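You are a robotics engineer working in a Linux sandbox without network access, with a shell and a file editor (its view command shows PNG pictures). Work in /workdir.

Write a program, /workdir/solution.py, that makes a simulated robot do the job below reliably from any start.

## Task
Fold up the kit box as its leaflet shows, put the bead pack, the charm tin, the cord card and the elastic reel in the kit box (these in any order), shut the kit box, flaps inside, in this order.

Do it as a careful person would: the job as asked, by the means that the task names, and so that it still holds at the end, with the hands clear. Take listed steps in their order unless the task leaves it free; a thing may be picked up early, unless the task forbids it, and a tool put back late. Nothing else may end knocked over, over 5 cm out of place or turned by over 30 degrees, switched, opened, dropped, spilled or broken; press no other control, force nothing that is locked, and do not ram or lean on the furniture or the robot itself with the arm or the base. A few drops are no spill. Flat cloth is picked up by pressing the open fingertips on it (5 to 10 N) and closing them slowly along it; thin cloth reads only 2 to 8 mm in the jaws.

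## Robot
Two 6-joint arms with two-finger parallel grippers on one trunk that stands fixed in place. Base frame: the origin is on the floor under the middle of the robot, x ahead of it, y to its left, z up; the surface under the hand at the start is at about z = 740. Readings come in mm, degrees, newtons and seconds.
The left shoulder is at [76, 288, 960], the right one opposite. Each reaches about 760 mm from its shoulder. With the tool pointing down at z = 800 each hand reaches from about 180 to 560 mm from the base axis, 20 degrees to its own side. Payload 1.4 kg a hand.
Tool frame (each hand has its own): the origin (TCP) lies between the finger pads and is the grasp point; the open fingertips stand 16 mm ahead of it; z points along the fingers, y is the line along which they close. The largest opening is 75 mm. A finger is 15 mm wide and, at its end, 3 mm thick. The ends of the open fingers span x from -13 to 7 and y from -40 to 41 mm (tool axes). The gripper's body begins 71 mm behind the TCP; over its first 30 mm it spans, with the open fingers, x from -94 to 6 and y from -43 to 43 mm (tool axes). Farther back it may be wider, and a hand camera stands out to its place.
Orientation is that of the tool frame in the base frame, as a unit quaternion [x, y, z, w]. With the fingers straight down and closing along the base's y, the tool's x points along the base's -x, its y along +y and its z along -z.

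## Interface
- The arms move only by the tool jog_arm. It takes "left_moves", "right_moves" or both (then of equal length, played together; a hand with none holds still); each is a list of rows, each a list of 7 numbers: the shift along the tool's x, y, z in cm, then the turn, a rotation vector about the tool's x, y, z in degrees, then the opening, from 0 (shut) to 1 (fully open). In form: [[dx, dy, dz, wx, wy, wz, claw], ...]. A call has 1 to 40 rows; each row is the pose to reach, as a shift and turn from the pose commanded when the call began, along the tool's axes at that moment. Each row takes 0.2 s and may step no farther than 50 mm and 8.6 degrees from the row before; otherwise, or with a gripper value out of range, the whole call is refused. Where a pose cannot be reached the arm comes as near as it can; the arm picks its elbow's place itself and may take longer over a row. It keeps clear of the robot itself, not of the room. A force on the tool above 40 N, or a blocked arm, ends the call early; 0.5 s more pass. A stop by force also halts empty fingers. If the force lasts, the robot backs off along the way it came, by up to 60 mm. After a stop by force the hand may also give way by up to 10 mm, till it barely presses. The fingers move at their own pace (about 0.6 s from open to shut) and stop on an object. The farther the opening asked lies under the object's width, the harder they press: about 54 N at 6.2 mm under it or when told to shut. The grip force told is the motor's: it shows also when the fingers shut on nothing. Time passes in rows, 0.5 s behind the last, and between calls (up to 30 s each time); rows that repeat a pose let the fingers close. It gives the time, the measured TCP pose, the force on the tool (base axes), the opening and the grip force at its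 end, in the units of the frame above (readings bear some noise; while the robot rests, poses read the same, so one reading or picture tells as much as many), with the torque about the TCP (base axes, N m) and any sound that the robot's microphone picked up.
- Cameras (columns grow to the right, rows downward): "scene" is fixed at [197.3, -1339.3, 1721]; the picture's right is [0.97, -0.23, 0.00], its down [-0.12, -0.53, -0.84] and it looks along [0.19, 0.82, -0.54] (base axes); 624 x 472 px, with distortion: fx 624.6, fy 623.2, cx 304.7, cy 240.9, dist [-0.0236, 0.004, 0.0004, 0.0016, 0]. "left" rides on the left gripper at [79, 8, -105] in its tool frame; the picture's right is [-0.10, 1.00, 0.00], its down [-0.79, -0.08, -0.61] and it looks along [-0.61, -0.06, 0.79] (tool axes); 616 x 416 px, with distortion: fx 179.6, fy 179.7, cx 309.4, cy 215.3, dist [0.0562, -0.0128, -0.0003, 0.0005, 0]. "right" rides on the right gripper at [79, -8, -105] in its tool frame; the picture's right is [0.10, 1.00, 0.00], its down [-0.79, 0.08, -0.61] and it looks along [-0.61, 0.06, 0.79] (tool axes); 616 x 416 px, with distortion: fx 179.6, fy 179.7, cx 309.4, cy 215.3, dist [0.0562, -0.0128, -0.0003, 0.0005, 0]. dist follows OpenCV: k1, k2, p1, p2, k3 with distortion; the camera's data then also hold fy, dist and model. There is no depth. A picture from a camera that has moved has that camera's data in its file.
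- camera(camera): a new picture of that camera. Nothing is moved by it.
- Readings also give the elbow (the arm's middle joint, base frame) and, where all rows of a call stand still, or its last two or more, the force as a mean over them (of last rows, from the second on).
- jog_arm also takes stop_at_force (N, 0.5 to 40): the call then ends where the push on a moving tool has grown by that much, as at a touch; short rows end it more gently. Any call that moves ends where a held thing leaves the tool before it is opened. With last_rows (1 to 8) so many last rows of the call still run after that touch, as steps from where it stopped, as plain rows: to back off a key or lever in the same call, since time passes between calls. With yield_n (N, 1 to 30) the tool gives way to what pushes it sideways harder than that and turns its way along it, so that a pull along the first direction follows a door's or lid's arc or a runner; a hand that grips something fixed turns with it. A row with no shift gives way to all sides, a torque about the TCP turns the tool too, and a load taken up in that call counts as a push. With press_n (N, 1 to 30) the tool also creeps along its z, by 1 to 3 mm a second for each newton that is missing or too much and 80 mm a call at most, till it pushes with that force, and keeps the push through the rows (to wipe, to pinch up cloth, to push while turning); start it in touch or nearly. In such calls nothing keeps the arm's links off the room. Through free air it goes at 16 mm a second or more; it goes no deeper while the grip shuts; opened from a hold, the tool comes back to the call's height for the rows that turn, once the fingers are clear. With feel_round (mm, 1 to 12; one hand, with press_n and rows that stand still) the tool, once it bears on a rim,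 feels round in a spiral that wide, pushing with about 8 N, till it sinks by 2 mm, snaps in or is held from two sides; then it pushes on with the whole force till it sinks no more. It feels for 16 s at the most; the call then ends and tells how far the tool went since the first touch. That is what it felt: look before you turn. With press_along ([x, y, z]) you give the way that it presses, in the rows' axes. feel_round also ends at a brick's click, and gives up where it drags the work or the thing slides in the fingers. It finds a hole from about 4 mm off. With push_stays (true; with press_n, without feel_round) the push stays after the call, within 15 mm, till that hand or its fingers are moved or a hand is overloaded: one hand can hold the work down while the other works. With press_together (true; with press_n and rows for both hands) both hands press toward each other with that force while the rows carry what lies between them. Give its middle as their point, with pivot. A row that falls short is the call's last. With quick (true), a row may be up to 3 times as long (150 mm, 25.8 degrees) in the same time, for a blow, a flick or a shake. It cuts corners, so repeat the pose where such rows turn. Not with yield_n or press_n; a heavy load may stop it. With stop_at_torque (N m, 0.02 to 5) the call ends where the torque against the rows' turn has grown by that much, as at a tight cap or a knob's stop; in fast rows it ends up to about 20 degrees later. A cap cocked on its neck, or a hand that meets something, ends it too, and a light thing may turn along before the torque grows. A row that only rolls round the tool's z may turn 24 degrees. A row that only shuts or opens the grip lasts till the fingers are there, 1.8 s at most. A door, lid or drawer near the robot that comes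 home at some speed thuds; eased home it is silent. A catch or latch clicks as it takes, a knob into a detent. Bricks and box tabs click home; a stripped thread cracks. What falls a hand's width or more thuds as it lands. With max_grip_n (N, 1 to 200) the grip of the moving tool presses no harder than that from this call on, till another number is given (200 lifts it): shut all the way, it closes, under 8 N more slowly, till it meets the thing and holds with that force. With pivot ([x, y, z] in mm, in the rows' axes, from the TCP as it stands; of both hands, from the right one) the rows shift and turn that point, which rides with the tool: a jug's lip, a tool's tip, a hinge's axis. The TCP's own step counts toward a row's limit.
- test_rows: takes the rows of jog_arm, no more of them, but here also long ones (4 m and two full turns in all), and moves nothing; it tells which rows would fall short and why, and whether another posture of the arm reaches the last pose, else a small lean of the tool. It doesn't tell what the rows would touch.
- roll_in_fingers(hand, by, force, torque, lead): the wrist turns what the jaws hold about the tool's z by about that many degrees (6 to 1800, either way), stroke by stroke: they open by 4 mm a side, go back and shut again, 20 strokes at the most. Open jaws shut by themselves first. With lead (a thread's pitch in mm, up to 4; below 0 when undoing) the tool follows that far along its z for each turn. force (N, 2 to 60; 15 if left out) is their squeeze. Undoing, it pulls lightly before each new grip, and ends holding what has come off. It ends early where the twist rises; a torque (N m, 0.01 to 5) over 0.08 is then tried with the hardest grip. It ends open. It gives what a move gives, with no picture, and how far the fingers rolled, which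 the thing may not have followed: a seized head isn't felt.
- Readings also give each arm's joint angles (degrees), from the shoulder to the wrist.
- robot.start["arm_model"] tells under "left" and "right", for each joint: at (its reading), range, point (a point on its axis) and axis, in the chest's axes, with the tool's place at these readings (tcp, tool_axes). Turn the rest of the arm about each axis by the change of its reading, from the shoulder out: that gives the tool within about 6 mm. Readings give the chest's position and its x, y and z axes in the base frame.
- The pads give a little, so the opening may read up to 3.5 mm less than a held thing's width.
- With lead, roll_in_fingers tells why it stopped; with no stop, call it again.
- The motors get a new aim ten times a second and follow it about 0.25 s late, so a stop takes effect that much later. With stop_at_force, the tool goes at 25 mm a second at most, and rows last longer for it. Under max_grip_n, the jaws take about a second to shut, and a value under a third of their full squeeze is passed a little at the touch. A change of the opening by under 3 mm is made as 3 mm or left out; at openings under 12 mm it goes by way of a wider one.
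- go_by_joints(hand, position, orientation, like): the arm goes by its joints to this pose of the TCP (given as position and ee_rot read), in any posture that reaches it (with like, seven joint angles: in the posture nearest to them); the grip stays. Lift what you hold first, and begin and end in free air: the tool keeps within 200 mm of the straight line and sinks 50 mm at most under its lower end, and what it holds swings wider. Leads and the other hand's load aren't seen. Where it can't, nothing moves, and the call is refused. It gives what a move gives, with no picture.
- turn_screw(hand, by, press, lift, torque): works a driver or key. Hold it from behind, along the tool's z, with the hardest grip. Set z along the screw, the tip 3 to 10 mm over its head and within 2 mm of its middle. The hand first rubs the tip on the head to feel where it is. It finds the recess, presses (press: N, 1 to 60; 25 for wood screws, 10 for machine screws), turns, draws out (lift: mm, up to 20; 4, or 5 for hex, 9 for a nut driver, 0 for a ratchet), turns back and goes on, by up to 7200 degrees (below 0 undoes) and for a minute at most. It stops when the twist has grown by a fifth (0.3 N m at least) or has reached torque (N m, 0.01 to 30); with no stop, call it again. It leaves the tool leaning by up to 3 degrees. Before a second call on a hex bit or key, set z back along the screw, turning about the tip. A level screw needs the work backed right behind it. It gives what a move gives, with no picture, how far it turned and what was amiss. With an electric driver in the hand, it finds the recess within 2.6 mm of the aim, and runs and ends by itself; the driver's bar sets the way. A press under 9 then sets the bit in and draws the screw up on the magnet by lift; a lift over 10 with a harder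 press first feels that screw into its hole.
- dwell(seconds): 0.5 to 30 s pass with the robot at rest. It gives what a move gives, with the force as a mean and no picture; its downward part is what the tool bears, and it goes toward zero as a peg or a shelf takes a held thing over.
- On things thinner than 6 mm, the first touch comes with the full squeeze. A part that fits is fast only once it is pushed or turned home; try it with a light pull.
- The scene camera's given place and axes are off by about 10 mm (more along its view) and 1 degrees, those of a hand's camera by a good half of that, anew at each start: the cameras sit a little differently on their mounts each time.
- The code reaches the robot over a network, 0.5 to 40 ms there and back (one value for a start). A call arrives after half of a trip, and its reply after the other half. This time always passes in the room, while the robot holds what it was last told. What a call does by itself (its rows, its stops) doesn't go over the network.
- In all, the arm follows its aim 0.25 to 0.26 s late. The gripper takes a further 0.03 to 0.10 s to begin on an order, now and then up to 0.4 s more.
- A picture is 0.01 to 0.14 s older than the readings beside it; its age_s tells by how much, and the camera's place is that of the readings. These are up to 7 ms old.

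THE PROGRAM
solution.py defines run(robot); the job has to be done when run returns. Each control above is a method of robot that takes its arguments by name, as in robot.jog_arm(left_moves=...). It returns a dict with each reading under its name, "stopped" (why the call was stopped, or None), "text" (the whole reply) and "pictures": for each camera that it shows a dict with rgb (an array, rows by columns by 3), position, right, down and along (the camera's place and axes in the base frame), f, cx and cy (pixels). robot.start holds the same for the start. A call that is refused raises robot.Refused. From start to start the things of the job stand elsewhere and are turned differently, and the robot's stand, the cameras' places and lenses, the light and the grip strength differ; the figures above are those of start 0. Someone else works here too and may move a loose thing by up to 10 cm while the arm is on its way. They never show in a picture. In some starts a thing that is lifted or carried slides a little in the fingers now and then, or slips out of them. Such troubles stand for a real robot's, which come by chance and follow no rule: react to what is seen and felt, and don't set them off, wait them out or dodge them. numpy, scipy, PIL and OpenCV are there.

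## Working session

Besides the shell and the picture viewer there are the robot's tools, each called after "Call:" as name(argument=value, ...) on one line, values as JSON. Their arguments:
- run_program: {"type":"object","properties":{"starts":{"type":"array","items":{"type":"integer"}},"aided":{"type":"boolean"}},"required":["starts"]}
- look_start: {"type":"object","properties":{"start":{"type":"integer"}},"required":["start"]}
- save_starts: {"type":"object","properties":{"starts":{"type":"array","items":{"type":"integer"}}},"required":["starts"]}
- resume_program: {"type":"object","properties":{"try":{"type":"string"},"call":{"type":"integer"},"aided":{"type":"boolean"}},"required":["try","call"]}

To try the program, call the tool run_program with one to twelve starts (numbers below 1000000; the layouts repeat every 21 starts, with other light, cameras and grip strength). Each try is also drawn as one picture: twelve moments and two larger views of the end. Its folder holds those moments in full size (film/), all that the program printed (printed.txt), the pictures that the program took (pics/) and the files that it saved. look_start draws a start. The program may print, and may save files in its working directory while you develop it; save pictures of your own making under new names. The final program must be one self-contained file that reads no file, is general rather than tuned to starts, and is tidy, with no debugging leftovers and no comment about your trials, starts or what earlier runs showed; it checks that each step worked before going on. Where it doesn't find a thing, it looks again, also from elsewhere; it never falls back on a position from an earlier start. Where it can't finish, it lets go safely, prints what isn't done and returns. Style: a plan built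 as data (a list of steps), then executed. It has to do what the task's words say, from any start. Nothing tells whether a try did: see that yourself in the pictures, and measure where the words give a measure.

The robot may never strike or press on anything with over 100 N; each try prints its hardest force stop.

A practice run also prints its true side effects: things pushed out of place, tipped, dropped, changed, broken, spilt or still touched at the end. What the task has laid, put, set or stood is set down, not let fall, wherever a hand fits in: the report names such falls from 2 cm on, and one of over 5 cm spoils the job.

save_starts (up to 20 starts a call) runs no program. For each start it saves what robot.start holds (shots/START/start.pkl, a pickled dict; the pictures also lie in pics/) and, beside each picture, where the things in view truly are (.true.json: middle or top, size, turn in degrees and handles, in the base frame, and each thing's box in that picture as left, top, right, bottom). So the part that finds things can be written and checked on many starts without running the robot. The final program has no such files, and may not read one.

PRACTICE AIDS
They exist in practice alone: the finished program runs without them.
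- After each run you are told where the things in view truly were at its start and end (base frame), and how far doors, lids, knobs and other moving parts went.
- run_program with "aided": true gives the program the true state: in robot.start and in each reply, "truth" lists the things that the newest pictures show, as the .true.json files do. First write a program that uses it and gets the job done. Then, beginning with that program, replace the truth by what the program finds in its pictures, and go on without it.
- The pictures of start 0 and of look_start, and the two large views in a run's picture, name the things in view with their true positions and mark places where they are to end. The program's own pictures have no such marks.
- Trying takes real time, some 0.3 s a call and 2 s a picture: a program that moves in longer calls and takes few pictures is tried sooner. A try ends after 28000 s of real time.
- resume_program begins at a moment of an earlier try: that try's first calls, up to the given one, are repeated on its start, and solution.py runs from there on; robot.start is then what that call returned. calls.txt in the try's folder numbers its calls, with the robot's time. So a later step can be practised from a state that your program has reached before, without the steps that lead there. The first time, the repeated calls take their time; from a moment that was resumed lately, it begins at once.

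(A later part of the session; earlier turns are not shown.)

```bash
cd /workdir && cat src/i_*.py
```

```text
# ---------------------------------------------------------------- the steps

class Step:
    """A step has a title, the angles at which it leaves creases, its teams, and a way to perform it."""
    title, result, known_teams = "", {}, None

    def card(self, done=False, without=()):
        """Points on the card as it stands before or after this step."""
        steps = PLAN[:PLAN.index(self) + done]
        return card_points({name: angle for step in steps for name, angle in step.result.items()}, without)

    def teams(self, job):
        self.known_teams = self.known_teams or self.find_teams()
        return self.known_teams


class FoldUp(Step):
    """Lift a flat panel by its edge and bend it so far that it springs back to where it belongs."""

    def __init__(self, hand, name, bend, rest, alongs, holds, grab):
        self.hand, self.name, self.bend, self.rest = hand, name, bend, rest
        self.alongs, self.holds, self.grab = alongs, holds, grab
        self.title, self.result, self.width = f"fold up the {name}", {name: rest}, PANELS[name].width

    def find_teams(self):
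        w = self.width
        keys = [(0, w + 16, 0), (40, w + 2, -33), (4, w + 22, 35), (90, w - 12, 35), (self.bend, w - 12, 35)]
        workers = parts(self.hand, partial(at_panel, self.name), keys, self.alongs, (12, 24, 35), (1, -1))
        away = bearing(*-PANELS[self.name].outward[:2])
        return pairs(clear_of(self.card(), workers),
                     clear_of(self.card(done=True), holders(OTHER[self.hand], self.holds, away)))

    def raise_edge(self, job, stroke, grab):
        """Press the fingertip against the panel's edge and let friction take the edge up; False if it slips."""
        arms, hand, w, out = job.arms, self.hand, self.width, PANELS[self.name].outward
        arms.go({hand: [shift(z=20) @ stroke(0, w + 14, 0), shift(z=8) @ stroke(0, w + 13, 0)]})
        arms.go({hand: stroke(0, w + 12, 0)}, push={hand: -3 * Z}, mm=4)
        job.braced(hand, stroke(0, w + 3, 0), -5 * out - 5 * Z, mm=3)
        job.braced(hand, stroke(0, w + 3, 0), -grab * out - 6 * Z, hold=1)
        for angle in (10, 20, 30, 40):
            push = min(angle / 5, 4) * radial(self.name, angle + 90) - grab * radial(self.name, angle)
            goal = stroke(angle, w + 3, -max(angle - 7, 0))
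            job.braced(hand, goal, push, mm=3, degrees=4)
            if norm(arms.tip(hand) - tip_of(goal)) > 20:
                job.braced(hand, shift(z=20) @ stroke(angle, w + 14, 0), np.zeros(3))
                return angle > 30
        job.braced(hand, stroke(30, w + 14, -20), np.zeros(3))
        return True

    def perform(self, job, worker, holder):
        arms, hand, w, stroke = job.arms, self.hand, self.width, worker.stroke

        def contact(angle):
            return tip_of(stroke(angle, w - 12, 35)), radial(self.name, angle + 90)

        job.approach({hand: stroke(0, w + 13, 0), holder.hand: holder.stroke()})
        job.hold(holder, 24)
        if job.tracker.angles[self.name] < 12 and not any(
                self.raise_edge(job, stroke, self.grab + more) for more in (0, 2, 4)):
            raise Failed("its edge slips off the finger")
        arms.go({hand: [stroke(15, w + 18, 35), stroke(2, w + 16, 35)]})
        job.braced(hand, stroke(2, w - 9, 35), -1.5 * Z, mm=6)
        job.follow(hand, lambda angle: stroke(angle, w - 12, 35), contact, 10, self.bend, 3, 12)
        if self.rest > 60:
            arms.wait(6)
        back = np.arange(self.bend - 20, self.rest - 30, -20)
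        job.braced(hand, [stroke(angle, w - 10, 35) for angle in back] + [stroke(self.rest - 25, w + 14, 35)],
                   np.zeros(3), mm=12)
        job.tracker.expect_angles(self.result)
        angle = job.measure({self.name: np.arange(0, 130, 4)})[self.name]
        if angle < self.rest - 14:
            raise Failed(f"it stands at {angle:.0f} degrees")


class FoldEar(Step):
    """Swing an ear in past its place, so that it springs back to lie along the wall."""

    def __init__(self, hand, end):
        self.hand, self.name, self.side = hand, f"{hand} {end} ear", f"{hand} side"
        self.title, self.result = f"fold in the {self.name}", {self.name: 88}

    def with_holders(self, workers):
        spots = [(-SIGN[self.hand] * x, 0) for x in (35, 15)]
        return pairs(clear_of(self.card(without=[self.name]), workers, -3),
                     clear_of(self.card(done=True), holders(OTHER[self.hand], spots, OUTWARD[OTHER[self.hand]])))

    def check(self, job):
        job.tracker.expect_angles(self.result)
        angles = job.measure({self.side: np.arange(55, 96, 8), self.name: np.arange(0, 121, 8)})
        if angles[self.name] < 68:
            raise Failed(f"it stands at {angles[self.name]:.0f} degrees")


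class FoldBackEar(FoldEar):
    def __init__(self, hand):
        super().__init__(hand, "back")

    def find_teams(self):
        keys = [(-45, 45), (25,), (90,), (165,)]
        return self.with_holders(parts(self.hand, partial(at_back_ear, self.hand), keys, (22, 10), (50, 25), (0, 18)))

    def perform(self, job, worker, holder):
        arms, hand, stroke = job.arms, self.hand, worker.stroke
        job.approach({hand: stroke(-45, 45), holder.hand: holder.stroke()})
        job.hold(holder, 12)
        arms.go({hand: stroke(-45, 45)})
        for begin, end in ((-20, 25), (25, 80), (80, 140), (140, 165)):
            push = 1.2 * np.array([-SIGN[hand] * cos(end), -sin(end), 0])
            arms.go({hand: [stroke(angle) for angle in np.linspace(begin, end, 6)[1:]]}, push={hand: push}, mm=10)
        arms.go({hand: [stroke(angle) for angle in (140, 115, 90, 70)]}, mm=15)
        self.check(job)


class FoldFrontEar(FoldEar):
    def __init__(self, hand):
        super().__init__(hand, "front")

    def find_teams(self):
        keys = [(-5,), (90,), (170,)]
        return self.with_holders(parts(self.hand, partial(on_front_ear, self.hand), keys, (10, 25, 40), (10, 24), gap=6))

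    def perform(self, job, worker, holder):
        arms, hand, stroke = job.arms, self.hand, worker.stroke
        begin = job.tracker.angles[self.name] - 5
        job.approach({hand: stroke(begin), holder.hand: holder.stroke()}, gap={hand: 42})
        job.hold(holder, 12)
        arms.go({hand: stroke(begin)})
        arms.go({hand: stroke(begin + 15)}, gap={hand: 22})
        arms.go({hand: stroke(begin + 35)}, gap={hand: 6}, hold=3)
        arms.go({hand: [stroke(angle) for angle in np.linspace(begin + 45, 170, 14)]}, mm=10, degrees=8, hold=2)
        arms.go({hand: [stroke(angle) for angle in (160, 140, 120, 100, 88)]}, degrees=8)
        self.check(job)


class LockFront(Step):
    """Raise the front wall, roll the inner wall over the ears and press its tabs into their slots."""
    title, result = "raise and lock the front wall", {"front wall": 90, "wall top": 81, "inner wall": 98}
    TILT = about(np.array([0.0, 260.0, 0.0]), X, -5.5)

    def find_teams(self):
        grips = parts("left", partial(on_side, "left"), [()], (90, 270), (15, 30), (15, -15, 30))
        workers = parts("right", at_front, [(-8,), (12,), (90,), (150,), (200,), (250,)], (10, 35), (15, 28))
        return pairs(workers, clear_of(self.card(without=["left side"]), grips))

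    def get_under(self, job, stroke, grip):
        """Tip the front off the table and slide the other hand's fingers under it."""
        arms, wedge = job.arms, stroke(12)
        wedge = shift(z=8 - tip_of(wedge)[2]) @ wedge
        arms.go({"left": self.TILT @ grip, "right": shift(y=-32, z=40) @ wedge})
        arms.go({"right": shift(y=-28) @ wedge})
        arms.go({"right": wedge}, mm=8)
        arms.go({"left": grip, "right": wedge}, push={"left": (0, -2, -6), "right": (0, 2, 2)}, mm=5, hold=2)

    def perform(self, job, worker, holder):
        arms, stroke, grip = job.arms, worker.stroke, holder.stroke()
        along, pitch = stroke.args
        contact = partial(front_contact, along)
        upright = turn(Y, -pitch) @ attitude(270, 0, 0, -1)

        def keep_up():
            """The box goes with the hand that pinches it."""
            held = arms.frame @ arms.pose("left") @ inverse(grip)
            yaw = bearing(*held[:2, 0])
            corner = apply(held, tip_of(grip)) - turn(Z, yaw) @ tip_of(grip)
            job.tracker.expect_place((*corner[:2], yaw))
            arms.frame = on_table(job.tracker.place)

        job.approach({"left": grip, "right": stroke(-8)}, gap={"left": 48})
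        job.pinch(holder)
        self.get_under(job, stroke, grip)
        arms.go({"left": grip}, push={"left": -16 * Z})
        keep_up()
        stage = job.follow("right", stroke, contact, 12, 90, 2.5, 6, between=keep_up)
        job.follow("right", stroke, contact, stage, 250, 4, 10, gap=front_gap, step=14, between=keep_up)
        for gap, force in ((20, 4), (15, 6), (12, 8), (0, 10)):
            job.braced("right", reach((along, -66 + max(gap, 9) / 2, 18), upright), -force * Z,
                       gap={"right": gap}, mm=4, hold=2)
        arms.go({"right": reach((along, -61, 18), upright)}, gap={"right": 30}, hold=3)
        keep_up()
        arms.heard = ""
        arms.go({"right": reach((along, -61, 62), upright)})
        arms.go({"right": reach((along, -60, 60), upright)}, gap={"right": 0}, hold=3)
        arms.go({"right": reach((along, -60, 50), upright)}, mm=5)
        for force in (5, 12, 18):
            arms.go({"right": reach((along, -60, 46), upright)}, push={"right": -force * Z}, hold=2)
            if "click" in arms.heard:
                break
        job.ease(*HANDS)
        arms.go({"left": arms.aim("left")}, gap={"left": 24}, hold=2)
        job.tracker.expect_angles({**self.result, **{f"{h} {n}": 90 for h in HANDS for n in ("side", "front ear")}})
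        if "click" not in arms.heard:
            raise Failed("the tabs did not click")
        job.measure()


class RaiseLid(Step):
    """Lift the lid by its flap, so that it stays far enough off the table for a hand to get behind it."""
    title, result = "raise the lid", {"back wall": 18, "lid": 29}

    @staticmethod
    def under_flap(pitch, side, raised, flap=48.0, off=3.0):
        place = fold({"back wall": 0.42 * raised, "lid": 0.58 * raised, "flap": flap})["flap"]
        return reach(apply(place, (0, 239, -off)), attitude(90, np.interp(raised, [0, 90], [55, 35]), pitch, side))

    def find_teams(self):
        workers = parts("left", self.under_flap, [(0,), (50,), (105,)], (15, 28, 0), (1,))
        return pairs(workers, clear_of(self.card(done=True), holders("right", [(0, 12)], 270)))

    def perform(self, job, worker, holder):
        arms = job.arms
        stroke = partial(worker.stroke, flap=job.tracker.angles["flap"])

        def contact(raised):
            return tip_of(stroke(raised)), unit(tip_of(stroke(raised + 1)) - tip_of(stroke(raised)))

        job.approach({"left": shift(y=35) @ stroke(0), "right": holder.stroke()})
        job.hold(holder, 18)
        arms.go({"left": shift(y=35) @ stroke(0)})
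        arms.go({"left": stroke(0)}, mm=8)
        job.follow("left", stroke, contact, 0, 105, 2, 7, step=15)
        job.braced("left", [stroke(raised) for raised in (90, 70, 50, 35)] + [shift(y=35) @ stroke(35)], np.zeros(3))
        job.tracker.expect_angles(self.result)
        angles = job.measure({"back wall": np.arange(0, 41, 5), "lid": np.arange(0, 51, 5)})
        if angles["back wall"] + angles["lid"] < 35:
            raise Failed("it lies too low")


class Pack(Step):
    """Take a good from where it lies and set it down on the box's floor."""

    def __init__(self, name):
        self.name, self.good, self.title = name, GOODS[name], f"put the {name} in the box"

    def span(self, camera):
        """The good's size along the jaws, with the camera at a bearing from its length."""
        return self.good.length if camera % 180 else self.good.width

    def best_pick(self, job, hand, camera, pitch):
        """The margin and the stroke of the best grasp that can end with this attitude in the box."""
        place = job.table.goods[self.name]
        turns = range(0, 360, 20) if self.good.round else (0, 180)
        picks = parts(hand, grasp, [((0, 0), job.table.foot(place))], [camera + t for t in turns], [pitch],
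                      gap=min(self.span(camera) + 24, OPENING))
        return max(((job.planner.margin(pick, on_table([place]), self.name)[0] + pick.cost, pick.stroke)
                    for pick in picks), key=lambda rated: rated[0])

    def teams(self, job):
        if self.name not in job.table.goods:
            self.find(job)
        packed = [step.good for step in PLAN[:PLAN.index(self)] if isinstance(step, Pack)]
        tops = [patch(np.subtract(g.slot, 40), np.add(g.slot, 40), 4, 3 + g.height - TABLE) for g in packed]
        points = np.vstack([self.card()] + [top[g.distance(top, (*g.slot, 0), g.length) < 0] for g, top in zip(packed, tops)])
        teams = []
        for hand, camera in itertools.product(("right", "left"), (180, 270, 0, 90)):
            drops = parts(hand, grasp, [(self.good.slot, 3.0)], [camera], (21, 12, 30, 38), gap=self.span(camera) + 6)
            for drop in clear_of(points, drops, 0):
                margin = self.best_pick(job, hand, *drop.stroke.args)[0]
                drop.cost += max(7 - margin, 0) + (self.span(camera) > 50)
                teams.append((drop,))
        return teams

    def find(self, job):
        for views in SURVEY:
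            if job.spot(self.name, job.view(views)) is not None:
                return
        raise Failed("it is not to be seen")

    def take(self, job, hand, camera, pitch):
        arms, table = job.arms, job.table
        stroke, first = self.best_pick(job, hand, camera, pitch)[1], table.goods[self.name]

        def over(height):
            place = table.goods[self.name]
            return inverse(arms.frame) @ on_table(place) @ stroke((0, 0), table.foot(place) + height)

        arms.rise(*HANDS, height=100)
        arms.travel({hand: over(85), OTHER[hand]: None}, gap={hand: OPENING})
        for height in (32, 20):
            picture = arms.picture(hand)
            if job.spot(self.name, [picture], table.goods[self.name]) is None and job.spot(self.name, [picture]) is None:
                del table.goods[self.name]
                raise Failed("it is gone")
            if norm(table.goods[self.name][:2] - first[:2]) > 30:
                raise Failed("it has been moved")
            arms.go({hand: over(height)}, mm=15, hold=1)
        arms.go({hand: over(20)}, gap={hand: self.span(camera) + 24})
        arms.go({hand: over(0)}, mm=8, hold=1)
        arms.go({hand: over(0)}, gap={hand: 0.0}, hold=6, max_grip_n=16)
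        self.check_held(job, hand, camera)
        arms.go({hand: over(58)}, mm=20)

    def check_held(self, job, hand, camera):
        if abs(job.arms.gap(hand) - self.span(camera)) > 7:
            del job.table.goods[self.name]
            raise Failed("it is not between the fingers")

    def perform(self, job, drop):
        arms, hand, (camera, pitch) = job.arms, drop.hand, drop.stroke.args
        self.take(job, hand, camera, pitch)
        self.check_held(job, hand, camera)
        arms.travel({hand: drop.stroke(self.good.slot, 64)})
        self.check_held(job, hand, camera)
        job.take_in([arms.picture(hand)], job.tracker.place, 4)
        arms.go({hand: drop.stroke(self.good.slot, 52)}, mm=10, hold=1)
        arms.go({hand: drop.stroke(self.good.slot, 8)}, mm=12)
        arms.go({hand: drop.stroke(self.good.slot, 3)}, push={hand: -1.5 * Z}, mm=3, hold=1)
        self.check_held(job, hand, camera)
        del job.table.goods[self.name]
        arms.go({hand: arms.pose(hand)}, gap={hand: arms.gap(hand) + 9}, hold=3, max_grip_n=200)
        arms.rise(hand, height=100)


class Shut(Step):
    """Push the lid over, steer its flap behind the front wall with a finger, and press it down."""
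    title, result = "shut the box", {"back wall": 90, "lid": 90, "flap": 90}
    RADIUS = 60.0

    def find_teams(self):
        pushers = parts("left", on_lid, [(18, 29, self.RADIUS, 60, 20), (90, 40, self.RADIUS, 40),
                                         (90, 65, self.RADIUS, 35), (90, 90, self.RADIUS, 35)], (15, 28, 0), (1,))
        guides = parts("right", before_box, [(-45, 43, 60), (-45, 43, 60), (-96, 59, 13), (-50, 51, 13)], (20, 30, 10), (-1,))
        return pairs(pushers, guides)

    def perform(self, job, pusher, guide):
        arms, front = job.arms, guide.stroke
        wall, lid = (job.tracker.angles[name] for name in ("back wall", "lid"))

        def stroke(raised, off=0.0):
            back = np.interp(raised, [wall + lid, 135], [wall, 91])
            return pusher.stroke(back, raised - back, self.RADIUS, np.interp(raised, [45, 140], [60, 35]), off)

        def contact(raised):
            return tip_of(stroke(raised)), unit(tip_of(stroke(raised + 4)) - tip_of(stroke(raised - 4)))

        behind = stroke(wall + lid, 14)
        job.approach({"left": shift(y=85) @ behind, "right": front(-45, 43, 60)})
        arms.go({"left": shift(y=70, z=25) @ behind, "right": front(-45, 52, 60)})
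        arms.go({"right": front(-45, 43, 60)}, push={"right": (0, 1, -12)}, mm=5, hold=2)
        arms.go({"left": behind}, mm=15)
        job.follow("left", stroke, contact, wall + lid, 153, 2, 8, step=15)
        arms.go({"left": stroke(154), "right": front(-45, 48, 60)}, push={"left": (0, -1.2, -2.5)})
        job.steer({"left": stroke(154), "right": front(-47, 54, 60)}, 2)
        arms.go({"right": [front(-75, 60, 60), front(-100, 64, 45), front(-98, 59, 13)]}, mm=12, push={"right": arms.push("right")})
        job.steer({"left": stroke(159), "right": front(-94, 59, 13)}, 2)
        for y, z in ((-78, 59), (-72, 56), (-66, 53), (-60, 51), (-55, 50)):
            job.steer({"left": stroke(158), "right": front(y, z, 13)})
        for _ in range(6):
            job.steer({"left": stroke(158), "right": front(-50, 51, 13)})
            if arms.tip("right")[1] > -53:
                break
        for raised in (162, 166, 169, 170, 170, 170):
            job.steer({"left": stroke(raised), "right": front(-51, 51, 13)})
            if arms.tip("left")[2] < tip_of(stroke(167))[2]:
                break
        arms.go({"right": front(-80, 56, 13)}, mm=10)
        arms.go({"left": stroke(176)}, push={"left": (0, -2, -4)}, mm=4)
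        job.steer({"left": stroke(182)}, 3)
        job.ease("left")
        job.tracker.expect_angles(self.result)
        angles = job.measure({"back wall": np.arange(40, 91, 10), "lid": np.arange(30, 97, 6)})
        if angles["back wall"] + angles["lid"] < 170:
            raise Failed("the lid stands open")


def side(hand):
    spots = [(-SIGN[hand] * x, 0) for x in (30, 50)]
    return FoldUp(hand, f"{hand} side", 152, 83, (0, 25, -25), spots, 12)


def wing(hand):
    return FoldUp(hand, f"{hand} wing", 184, 100, (0, -15, 15), [(-SIGN[hand] * x, 170) for x in (15, 35)], 12)


PLAN = [
    side("left"), side("right"),
    FoldBackEar("left"), FoldFrontEar("left"), FoldBackEar("right"), FoldFrontEar("right"),
    LockFront(),
    wing("left"), wing("right"),
    FoldUp("left", "flap", 108, 48, (0, 40, -40), [(0, 180), (30, 180), (-30, 180)], 15),
    RaiseLid(),
    Pack("bead pack"), Pack("cord card"), Pack("charm tin"), Pack("elastic reel"),
    Shut(),
]
ATTEMPTS = 4


def attempt(job, steps):
    """Do the first of these steps, again if it fails."""
    for left in reversed(range(ATTEMPTS)):
        try:
            return steps[0].perform(job, *job.make_ready(steps))
        except Failed as trouble:
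            print(f"{steps[0].title}: {trouble}")
            job.let_go()
            if not left:
                raise


def run(robot):
    job, todo = Job(robot), list(PLAN)
    try:
        job.survey()
        while todo:
            attempt(job, todo)
            todo.pop(0)
    except (Failed, robot.Refused) as trouble:
        print(f"Giving up: {trouble}. Not done: {'; '.join(step.title for step in todo)}.")
    job.arms.rise(*HANDS, height=job.headroom() + 40)
```

```bash
cd /workdir && cat dev/wrap.py dev/b.py dev/p1.py dev/lg.sh dev/sm.sh dev/ld.py dev/t_plan.py
```

```text
# ================================================================ development wrapper
import pickle, sys, time, traceback
np.set_printoptions(precision=0, suppress=True, linewidth=200)
LOG = open("log.txt", "w", buffering=1)
SHORT = {"left side": "LS", "right side": "RS", "left front ear": "lfe", "right front ear": "rfe", "left back ear": "lbe",
         "right back ear": "rbe", "front wall": "fw", "wall top": "wt", "inner wall": "iw", "back wall": "bw", "lid": "lid",
         "lid flap": "flap", "flap": "flap", "left lid wing": "lw", "right lid wing": "rw", "left wing": "lw", "right wing": "rw"}


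def log(*a):
    print(*a, file=LOG)


def vec(v):
    return ",".join(f"{x:.0f}" for x in np.asarray(v, float) + 0.0).replace("-0,", "0,")


class Spy:
    def __init__(s, robot):
        s.robot, s.start, s.Refused, s.n, s.job = robot, robot.start, robot.Refused, 0, None
        s.things, s.ang, s.shown, s.ref, s.clock = {}, {}, {}, None, 0
        s.see(robot.start)

    def see(s, r):
        for t in r.get("truth", []):
            s.things[t["name"]] = t
            if "now" in t and t["name"][8:] in SHORT:
                s.ang[SHORT[t["name"][8:]]] = t["now"]

    def truebox(s):
        t = s.things.get("kit box")
        return t and pose(turn(Z, t["yaw"]), t["centre"])

    def __getattr__(s, name):
        def call(**k):
            r = getattr(s.robot, name)(**k)
            s.n += 1
            s.see(r)
            s.clock = r.get("clock", s.clock)
            if name != "camera":
                s.note(name, k, r)
            return r
        return call

    def note(s, name, k, r):
        a = s.job.arms
        st = [f for f in traceback.extract_stack() if f.name not in ("call", "note", "send", "run", "go", "braced", "attempt", "spied", "<lambda>")]
        who = "/".join(f.name[:9] + (str(f.lineno) if f.name == "perform" else "") for f in st[-2:])
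        old, a.reply = a.reply, r
        txt = ""
        for h in HANDS:
            if h + "_moves" in k or norm(a.arm[h].push) > 0:
                e = a.tip(h) - tip_of(a.aim(h))
                txt += f" {h[0].upper()}({vec(a.tip(h))})e({vec(e)})" + (f"F({vec(a.push(h))})" if norm(a.arm[h].push) > 0.1 else "") + (f"g{a.gap(h):.0f}" if a.gap(h) > 1 else "")
        d = hands_apart(a.pose("left"), a.pose("right"))
        a.reply = old
        if d < 8:
            txt += f" CLOSE{d:.0f}"
        for n, v in s.ang.items():
            if abs(v - s.shown.get(n, 0)) > 1.5:
                txt += f" {n}={v:.0f}"
                s.shown[n] = v
        B = s.truebox()
        if B is not None and s.ref is not None:
            D = inverse(a.frame) @ s.ref @ B
            dy = bearing(*D[:2, 0])
            if norm(D[:3, 3]) > 2.5 or abs(dy) > 1.5 or s.things["kit box"].get("tilt", 0) > 1:
                txt += f" box({vec(D[:3, 3])};{dy:.0f};t{s.things['kit box'].get('tilt', 0):.0f})"
        extra = [l for l in r["text"].split("\n") if l and not l.startswith(("left_", "right_", "chest", "clock", "left joints", "right joints", "stops so far"))]
        log(f"{s.n} {who.replace('spied_att/', '').replace('perform', 'p')}{txt}", *(["!!", " ".join(extra)[:90]] if extra else []))


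def plain(job, spy, index):
    arms = {k: v for k, v in job.arms.__dict__.items() if k not in ("robot", "tracker", "arm", "reply")}
    return pickle.dumps(dict(tracker=job.tracker.__dict__, table=job.table.__dict__, arms=arms, arm={h: a.__dict__ for h, a in job.arms.arm.items()},
                             reply={k: v for k, v in job.arms.reply.items() if k not in ("pictures", "arm_model")},
                             job={k: v for k, v in job.__dict__.items() if k not in ("tracker", "arms", "table", "planner")},
                             spy={k: v for k, v in spy.__dict__.items() if k not in ("robot", "start", "Refused", "job")}, index=index))


def restored(spy, state):
    S = pickle.loads(state)
    def make(cls, d):
        o = cls.__new__(cls); o.__dict__.update(d); return o
    job = make(Job, S["job"])
    job.tracker, job.table = make(Tracker, S["tracker"]), make(Table, S["table"])
    job.arms = make(Arms, {**S["arms"], "robot": spy, "tracker": job.tracker, "reply": S["reply"], "arm": {h: make(Arm, d) for h, d in S["arm"].items()}})
    job.planner = Planner(job.tracker, job.table)
    spy.__dict__.update(S["spy"])
    return job, S["index"]


def after(cls, name, then):
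    inner = getattr(cls, name)
    def spied(self, *a, **k):
        r = inner(self, *a, **k)
        then(self, r, *a, **k)
        return r
    setattr(cls, name, spied)


real_run = run


def run(robot):
    spy, states, t0 = Spy(robot), {}, time.time()

    def snap(job, step):
        states[spy.n] = plain(job, spy, PLAN.index(step))
        pickle.dump(states, open("state.pkl", "wb"))

    def looked(job, ok, pictures, *a, **k):
        t, B, txt = job.tracker, spy.truebox(), ""
        if ok and B is not None:
            if spy.ref is not None:
                D = inverse(job.arms.frame) @ spy.ref @ B
                txt = f"off({vec(D[:3, 3])};{bearing(*D[:2, 0]):.1f})"
            spy.ref = job.arms.frame @ inverse(B)
        log(f"   look@{spy.n} {'ok' if ok else 'BAD'} n{len(pictures)} fit{vec(t.last_fit)} place({vec(t.place)}) {txt}")

    def measured(job, angles, *scans):
        log("   measured", " ".join(f"{SHORT[n]}={v:.0f}" + (f"({spy.ang[SHORT[n]]:.0f})" if SHORT[n] in spy.ang else "") for n, v in angles.items() if abs(v) > 3 or abs(spy.ang.get(SHORT[n], 0)) > 3))

    def ready(job, team, steps):
        log(f"   team@{spy.n}", [(p.hand[0], [a if isinstance(a, str) else np.round(a).astype(int).tolist() for a in p.stroke.args]) for p in team], f"margin {job.planner.choose([team])[1]:.0f}")
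        snap(job, steps[0])

    def spotted(job, place, name, *a, **k):
        t = spy.things.get(name)
        log(f"   spot {name}", None if place is None else vec(place), f"true {vec([*apply(spy.ref, t['centre'])[:2], t['yaw'] + bearing(*spy.ref[:2, 0])])}" if t and spy.ref is not None else "")

    after(Job, "take_in", looked); after(Job, "measure", measured); after(Job, "make_ready", ready); after(Job, "spot", spotted)
    after(Planner, "leg", lambda p, r, grips, path: log("   slide", vec(r[1][0]), "->", vec(r[1][-1]), "of", vec(path[-1]), [q.stroke.args for q in r[0]]))
    inner_attempt, inner_init, inner_failed = attempt, Job.__init__, Failed.__init__

    def spied_attempt(job, steps):
        if PLAN.index(steps[0]) >= STOP:
            raise KeyboardInterrupt
        log(f"== {PLAN.index(steps[0])} {steps[0].title} @{spy.n} {spy.clock:.0f}s real {time.time() - t0:.0f}s")
        snap(job, steps[0])
        return inner_attempt(job, steps)

    def init(job, robot):
        spy.job = job
        if STATE:
            other, index = restored(spy, STATE)
            job.__dict__.update(other.__dict__)
            job.survey = lambda: None
            global SKIP
            SKIP = index
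        else:
            inner_init(job, robot)

    def failed(e, *a):
        inner_failed(e, *a)
        log("   FAILED", *a)

    Job.__init__, Failed.__init__ = init, failed
    globals()["attempt"] = lambda job, steps: PLAN.index(steps[0]) < SKIP or (job.__dict__.pop("survey", 0), spied_attempt(job, steps))
    globals()["print"] = lambda *a, file=None, _p=__builtins__["print"] if isinstance(__builtins__, dict) else __builtins__.print: _p(*a, file=file) if file else _p(str(a[0])[:110])
    try:
        real_run(spy)
    except KeyboardInterrupt:
        pass
    except Exception:
        log(traceback.format_exc())
        print(traceback.format_exc()[-400:])
    log(f"== end @{spy.n} {spy.clock:.0f}s real {time.time() - t0:.0f}s", spy.ang)


SKIP = 0
"b.py [stop=N] [tries=N] [from=RUN:START:CALL] [patch=file]: build solution.py with the dev wrapper"
import sys,glob,pickle
o=dict(a.split('=') for a in sys.argv[1:])
src=''.join(open(f).read() for f in sorted(glob.glob('/workdir/src/*.py')))
if 'patch' in o: src+='\n\n'+open('/workdir/dev/'+o['patch']).read()
st=None
if 'from' in o:
    r,s,c=map(int,o['from'].split(':'));S=pickle.load(open(f'/workdir/runs/{r:03d}_start{s}/state.pkl','rb'));st=S[c]
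src+=open('/workdir/dev/wrap.py').read()+f"STOP={o.get('stop',99)}\nSTATE={st!r}\n"+(f"ATTEMPTS={o['tries']}\n" if 'tries' in o else '')
open('/workdir/solution.py','w').write(src)
class Trial(Step):
    title = "trial"
    def __init__(self, hand): self.hand = hand
    def perform(self, job):
        arms, hand = job.arms, self.hand
        name = f"{hand} side"; P = PANELS[name]; w = P.width; out = P.outward; s = SIGN[hand]; o = OUTWARD[hand]
        side = 1 if hand == "left" else -1
        def at(R, across, angle, radius, dz=0.0):
            return reach(P.hinge + radius * radial(name, angle) - HALF_CARD * radial(name, angle + 90) + dz * Z, R, across)
        def chisel(skew, p): return lambda a: facing(o + 180 + s * skew, p)
        V = [("backs8", lambda a: attitude(o, -max(0.9 * a, 0), 12, side), 0, 3, 8, 0),
             ("chis30/-15/8", chisel(30, -15), 0, 1, 8, 0),
             ("chis45/-25/8", chisel(45, -25), 0, 2, 8, 0),
             ("chis30/-15/12", chisel(30, -15), 0, 1, 12, 0),
             ("pad8", lambda a: attitude(o, 10, 12, side), side * 37.5, 0, 8, 75),
             ("pad12", lambda a: attitude(o, 10, 12, side), side * 37.5, 0, 12, 75),
             ("chis60/-10/10", chisel(60, -10), 0, 3, 10, 0)]
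        holder = parts(OTHER[hand], pressing, [()], [(-s * 45, 0)], [o + 180], [32], [10], [-side])[0]
        first = True
        for tag, R, across, thick, N, gap in V:
            if across and (R(0)[:, 1] * across) @ out < 0: across = -across
            m = joint_slack(job.tracker.joints(hand, arms.frame @ at(R(0), across, 0, w + 13)))
            if m < 2:
                log("RES", hand, tag, "unreachable", round(m)); continue
            if first:
                job.approach({hand: at(R(0), across, 0, w + 13), holder.hand: holder.stroke()}); job.hold(holder, 20); first = False
            arms.go({hand: [at(R(0), across, 0, w + 13, 40), at(R(0), across, 0, w + 12, 8)]}, gap={hand: gap})
            arms.go({hand: at(R(0), across, 0, w + 10)}, push={hand: -3 * Z}, mm=4)
            job.braced(hand, at(R(0), across, 0, w + thick), -4 * out - 3 * Z, mm=3)
            job.braced(hand, at(R(0), across, 0, w + thick), -N * out - 3 * Z, hold=1)
            z0 = arms.tip(hand)[2] - tip_of(arms.aim(hand))[2]; res = [arms.robot.ang["LS" if s < 0 else "RS"]]
            for a in (8, 16):
                push = min(a / 5, 4) * radial(name, a + 90) - N * radial(name, a)
                goal = at(R(a), across, a, w + thick, z0)
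                job.braced(hand, goal, push, mm=3, degrees=4)
                res.append(arms.robot.ang["LS" if s < 0 else "RS"])
                slip = norm(arms.tip(hand) - tip_of(goal))
                if slip > 20: break
            log("RES", hand, tag, vec(res), f"z0 {z0:.0f} off {slip:.0f}")
            job.braced(hand, at(R(0), across, 16, w + 14, 10), np.zeros(3))
        if not first:
            job.let_go()
            T = arms.arm[hand].sent
            r = arms.robot.go_by_joints(hand=hand, position=list(T[:3, 3] + (0, 0, 10)), orientation=list(Rotation.from_matrix(T[:3, :3]).as_quat()))
            log("RES gbj", np.round(np.array(r[hand + "_position"]) - T[:3, 3], 1).tolist(), r["text"][-200:].replace("\n", "|"))
            arms.reply = r; arms.arm[hand].sent = shift(z=10) @ T
            arms.rise(hand, height=140); arms.go({hand: shift(z=-30) @ arms.aim(hand)})
PLAN = [Trial("left"), Trial("right")]
def attempt(job, steps):
    try: steps[0].perform(job)
    except Failed: job.let_go()
#!/bin/bash
# lg.sh RUN START [from-regex] [to-regex]: compact log
f=$(printf "/workdir/runs/%03d_start%s/log.txt" $1 $2)
sed -n "/${3:-.}/,/${4:-zzzz}/p" $f | sed -E 's/ [LR]\([^)]*\)e\([^)]*\)F\([^)]*,-(24|22|12|18)\)//; s/-0([,)])/0\1/g' | cut -c1-190
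#!/bin/bash
# sm.sh RUN: summary
for d in $(printf "/workdir/runs/%03d_start*" $1); do echo "#### $(basename $d)"; grep -E "^==|FAILED|!!|slide|BAD|Error|CLOSE-" $d/log.txt | sed -E 's/fold (up|in) the //; s/\{.*//' | cut -c1-130 | awk '/^==/{printf "%s%s", (p?" ":""), "["$2" "$(NF-3)"]"; p=1; next} {printf "%s   %s\n", (p?"\n":""), $0; p=0} END{print ""}'; tail -1 $d/log.txt | tr -d "'" | sed -E 's/\.[0-9]//g; s/: /=/g'; done
import sys,os,pickle;sys.path.insert(0,'/workdir/dev')
from show import *
M=load(*sorted(os.listdir('/workdir/src')));np.set_printoptions(precision=1,suppress=True,linewidth=200)
from functools import partial
def job_at(run,start,call):
    S=pickle.loads(pickle.load(open(f'/workdir/runs/{run:03d}_start{start}/state.pkl','rb'))[call])
    def make(c,d): o=c.__new__(c);o.__dict__.update(d);return o
    j=make(M.Job,S['job']);j.tracker=make(M.Tracker,S['tracker']);j.table=make(M.Table,S['table']);j.planner=M.Planner(j.tracker,j.table)
    j.arms=make(M.Arms,{**S['arms'],'tracker':j.tracker,'reply':S['reply'],'arm':{h:make(M.Arm,d) for h,d in S['arm'].items()}});j.spy=S['spy'];return j
import sys,pickle,time,glob,os;sys.path.insert(0,'dev')
from show import *
M=load(*sorted(os.listdir('src')));np.set_printoptions(precision=0,suppress=True,linewidth=200)
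D=pickle.load(open('dev/tabs.pkl','rb'))
def mkjob(s):
    j=M.Job.__new__(M.Job);j.tracker=M.Tracker.__new__(M.Tracker);j.tracker.__dict__=pickle.loads(pickle.dumps(D[s][0]));j.table=M.Table.__new__(M.Table);j.table.__dict__=pickle.loads(pickle.dumps(D[s][1]));j.planner=M.Planner(j.tracker,j.table);return j
short=lambda st:''.join(w[0] for w in st.title.split()[1:] if w not in('the','up','in','box','and')) or 'shut'
def sim(s,verbose=False):
    j=mkjob(s);t0=time.time();out=[]
    for i,st in enumerate(M.PLAN):
        for _ in range(6):
            team,m=j.planner.choose(st.teams(j))
            if m>=M.ENOUGH: break
            grips=M.side_grips() if j.tracker.angles['left side']>55 else M.flat_grips()
            path=j.planner.route(grips,(k.teams(j) for k in M.PLAN[i:]))
            if len(path)<2: break
            g,path=j.planner.leg(grips,path);j.tracker.expect_place(path[-1]);out.append('>%d,%d,%d'%tuple(path[-1]))
        out.append(f'{short(st)}{m:.0f}' if m>=M.ENOUGH else f'**{short(st)}{m:.0f}**')
        if verbose: print(st.title,[(p.hand[0],p.stroke.args) for p in team])
        j.tracker.expect_angles(st.result)
        if isinstance(st,M.Pack): del j.table.goods[st.name]
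    print(s,' '.join(out),'%.0fs'%(time.time()-t0),flush=True)
if __name__=='__main__':
    if len(sys.argv)<2:
        j=mkjob(19)
        for st in M.PLAN: t0=time.time();T=st.teams(j);print(st.title,len(T),[len({t[k] for t in T}) for k in range(len(T[0]))] if T else '','%.1f'%(time.time()-t0))
        print(len(M.flat_grips()),[M.tip_of(M.tool_at(h,M.PARK)) for h in M.HANDS])
    for s in sys.argv[1:]: sim(int(s.rstrip('v')),'v' in s)
```

```bash
cd /workdir && for s in 19 0 18 8; do echo "#### $s"; grep -A3 "RES gbj" runs/048_start$s/log.txt | cut -c1-330; done
```

```text
#### 19
RES gbj [-2.9, -1.0, 1.8] 8|right_joint angles: [28.6, 37.9, 0.0, 91.1, 17.7, 66.0, 39.0]|right_elbow: [220.1, -213.0, 1167.9]|chest position: [-0.0, -0.1, 960.1]|chest axes: [[1.0, 0.0, 0.0], [0.0, 1.0, 0.0], [0.0, 0.0, 1.0]]
68 p1915/rise L(-121,1,138)e(0,0,-2)
69 p1915 L(-121,0,109)e(0,-1,-1)
== 1 trial @69 85s real 266s
--
RES gbj [-2.8, 0.3, 1.8] 7|right_joint angles: [23.0, 51.8, 0.0, 58.8, 69.4, 77.6, 54.1]|right_elbow: [269.0, -210.8, 1123.0]|chest position: [-0.0, -0.1, 960.1]|chest axes: [[1.0, 0.0, 0.0], [0.0, 1.0, 0.0], [0.0, 0.0, 1.0]]
124 p1915/rise R(129,-11,140)e(0,-2,-0)
125 p1915 R(129,-11,109)e(0,-2,-1)
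== end @125 152s real 440s {'iw': -0.0, 'wt': -0.0, 'fw': 0.0, 'rfe': 0.0, 'lfe': 0.0, 'RS': 10.1, 'LS': 0.0, 'rbe': 0.0, 'bw': 0.0, 'lbe': 0.3}
#### 0
RES gbj [-1.5, 0.5, 2.9] .5|right_joint angles: [37.5, 40.4, 0.0, 88.9, 18.5, 77.1, 62.7]|right_elbow: [211.9, -183.8, 1161.1]|chest position: [-0.2, 0.2, 960.1]|chest axes: [[1.0, 0.0, 0.0], [0.0, 1.0, 0.0], [0.0, 0.0, 1.0]]
67 p1915/rise L(-115,8,141)e(0,2,1) box(-18,5,1;1;t0)
68 p1915 L(-114,10,110)e(1,4,0) box(-18,5,1;1;t0)
== 1 trial @68 84s real 254s
--
RES gbj [-0.5, -3.3, -0.2] .6|right_joint angles: [31.9, 53.0, 0.0, 58.0, 72.5, 76.3, 79.8]|right_elbow: [256.0, -178.1, 1119.1]|chest position: [-0.2, 0.2, 960.1]|chest axes: [[1.0, 0.0, 0.0], [0.0, 1.0, 0.0], [0.0, 0.0, 1.0]]
119 p1915/rise R(120,-9,138)e(0,-1,-2)
120 p1915 R(119,-9,111)e(-2,0,1)
== end @120 149s real 415s {'rfe': 0.0, 'fw': 0.1, 'wt': -0.0, 'iw': -0.0, 'RS': 0.0, 'rbe': 0.0, 'bw': -0.0, 'lfe': 0.0, 'LS': 0.0, 'lbe': 0.1, 'lw': 0.0, 'rw': 0.0}
#### 18
RES gbj [-3.4, -0.4, 4.7] 7.4|right_joint angles: [31.4, 40.6, 0.0, 85.5, 29.4, 61.7, 29.6]|right_elbow: [224.0, -200.2, 1160.0]|chest position: [0.1, 0.0, 960.0]|chest axes: [[1.0, 0.0, 0.0], [0.0, 1.0, 0.0], [0.0, 0.0, 1.0]]
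69 p1915/rise L(-134,-4,141)e(-1,0,1)
70 p1915 L(-134,-4,109)e(-1,-1,-1)
== 1 trial @70 85s real 269s
--
RES gbj [-1.0, 0.7, 5.5] 3.3|right_joint angles: [27.0, 60.6, 0.0, 42.1, 81.1, 79.8, 45.1]|right_elbow: [283.0, -186.9, 1089.8]|chest position: [0.1, 0.0, 960.0]|chest axes: [[1.0, 0.0, 0.0], [0.0, 1.0, 0.0], [0.0, 0.0, 1.0]]
125 p1915/rise R(119,17,137)e(-4,20,-3)
126 p1915 R(123,-3,104)e(0,0,-6)
== end @126 152s real 437s {'iw': -0.0, 'wt': -0.0, 'fw': 0.0, 'rfe': 0.0, 'lfe': 0.0, 'RS': 5.1, 'LS': 16.7, 'bw': -0.0, 'rbe': 0.1, 'lbe': 0.0, 'lw': 0.0, 'lid': -0.0}
#### 8
RES gbj [-1.5, 3.6, -0.2] .5|right_joint angles: [32.4, 38.2, 0.0, 92.8, 13.8, 79.8, 58.8]|right_elbow: [215.1, -202.0, 1168.0]|chest position: [0.1, -0.1, 960.1]|chest axes: [[1.0, 0.0, 0.0], [0.0, 1.0, 0.0], [0.0, 0.0, 1.0]]
44 p1915/rise L(-71,0,136)e(1,-3,-4)g75 box(-7,3,1;0;t0)
45 p1915 L(-71,4,115)e(1,1,5)g75 box(-7,3,1;0;t0)
== 1 trial @45 53s real 149s
--
RES gbj [-2.1, -1.5, 0.6] .6|right_joint angles: [26.0, 48.1, 0.0, 67.2, 63.2, 78.2, 76.6]|right_elbow: [253.9, -205.0, 1136.1]|chest position: [0.1, -0.1, 960.1]|chest axes: [[1.0, 0.0, 0.0], [0.0, 1.0, 0.0], [0.0, 0.0, 1.0]]
96 p1915/rise R(124,-4,137)e(1,-1,-3)
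97 p1915 R(124,-3,109)e(0,0,-1)
== end @97 120s real 349s {'iw': -0.0, 'wt': -0.0, 'fw': 0.0, 'rfe': 0.0, 'lfe': 0.0, 'RS': -0.0, 'LS': 0.1, 'bw': 0.0, 'rbe': 0.0, 'lbe': 0.0, 'rw': 0.0}
```

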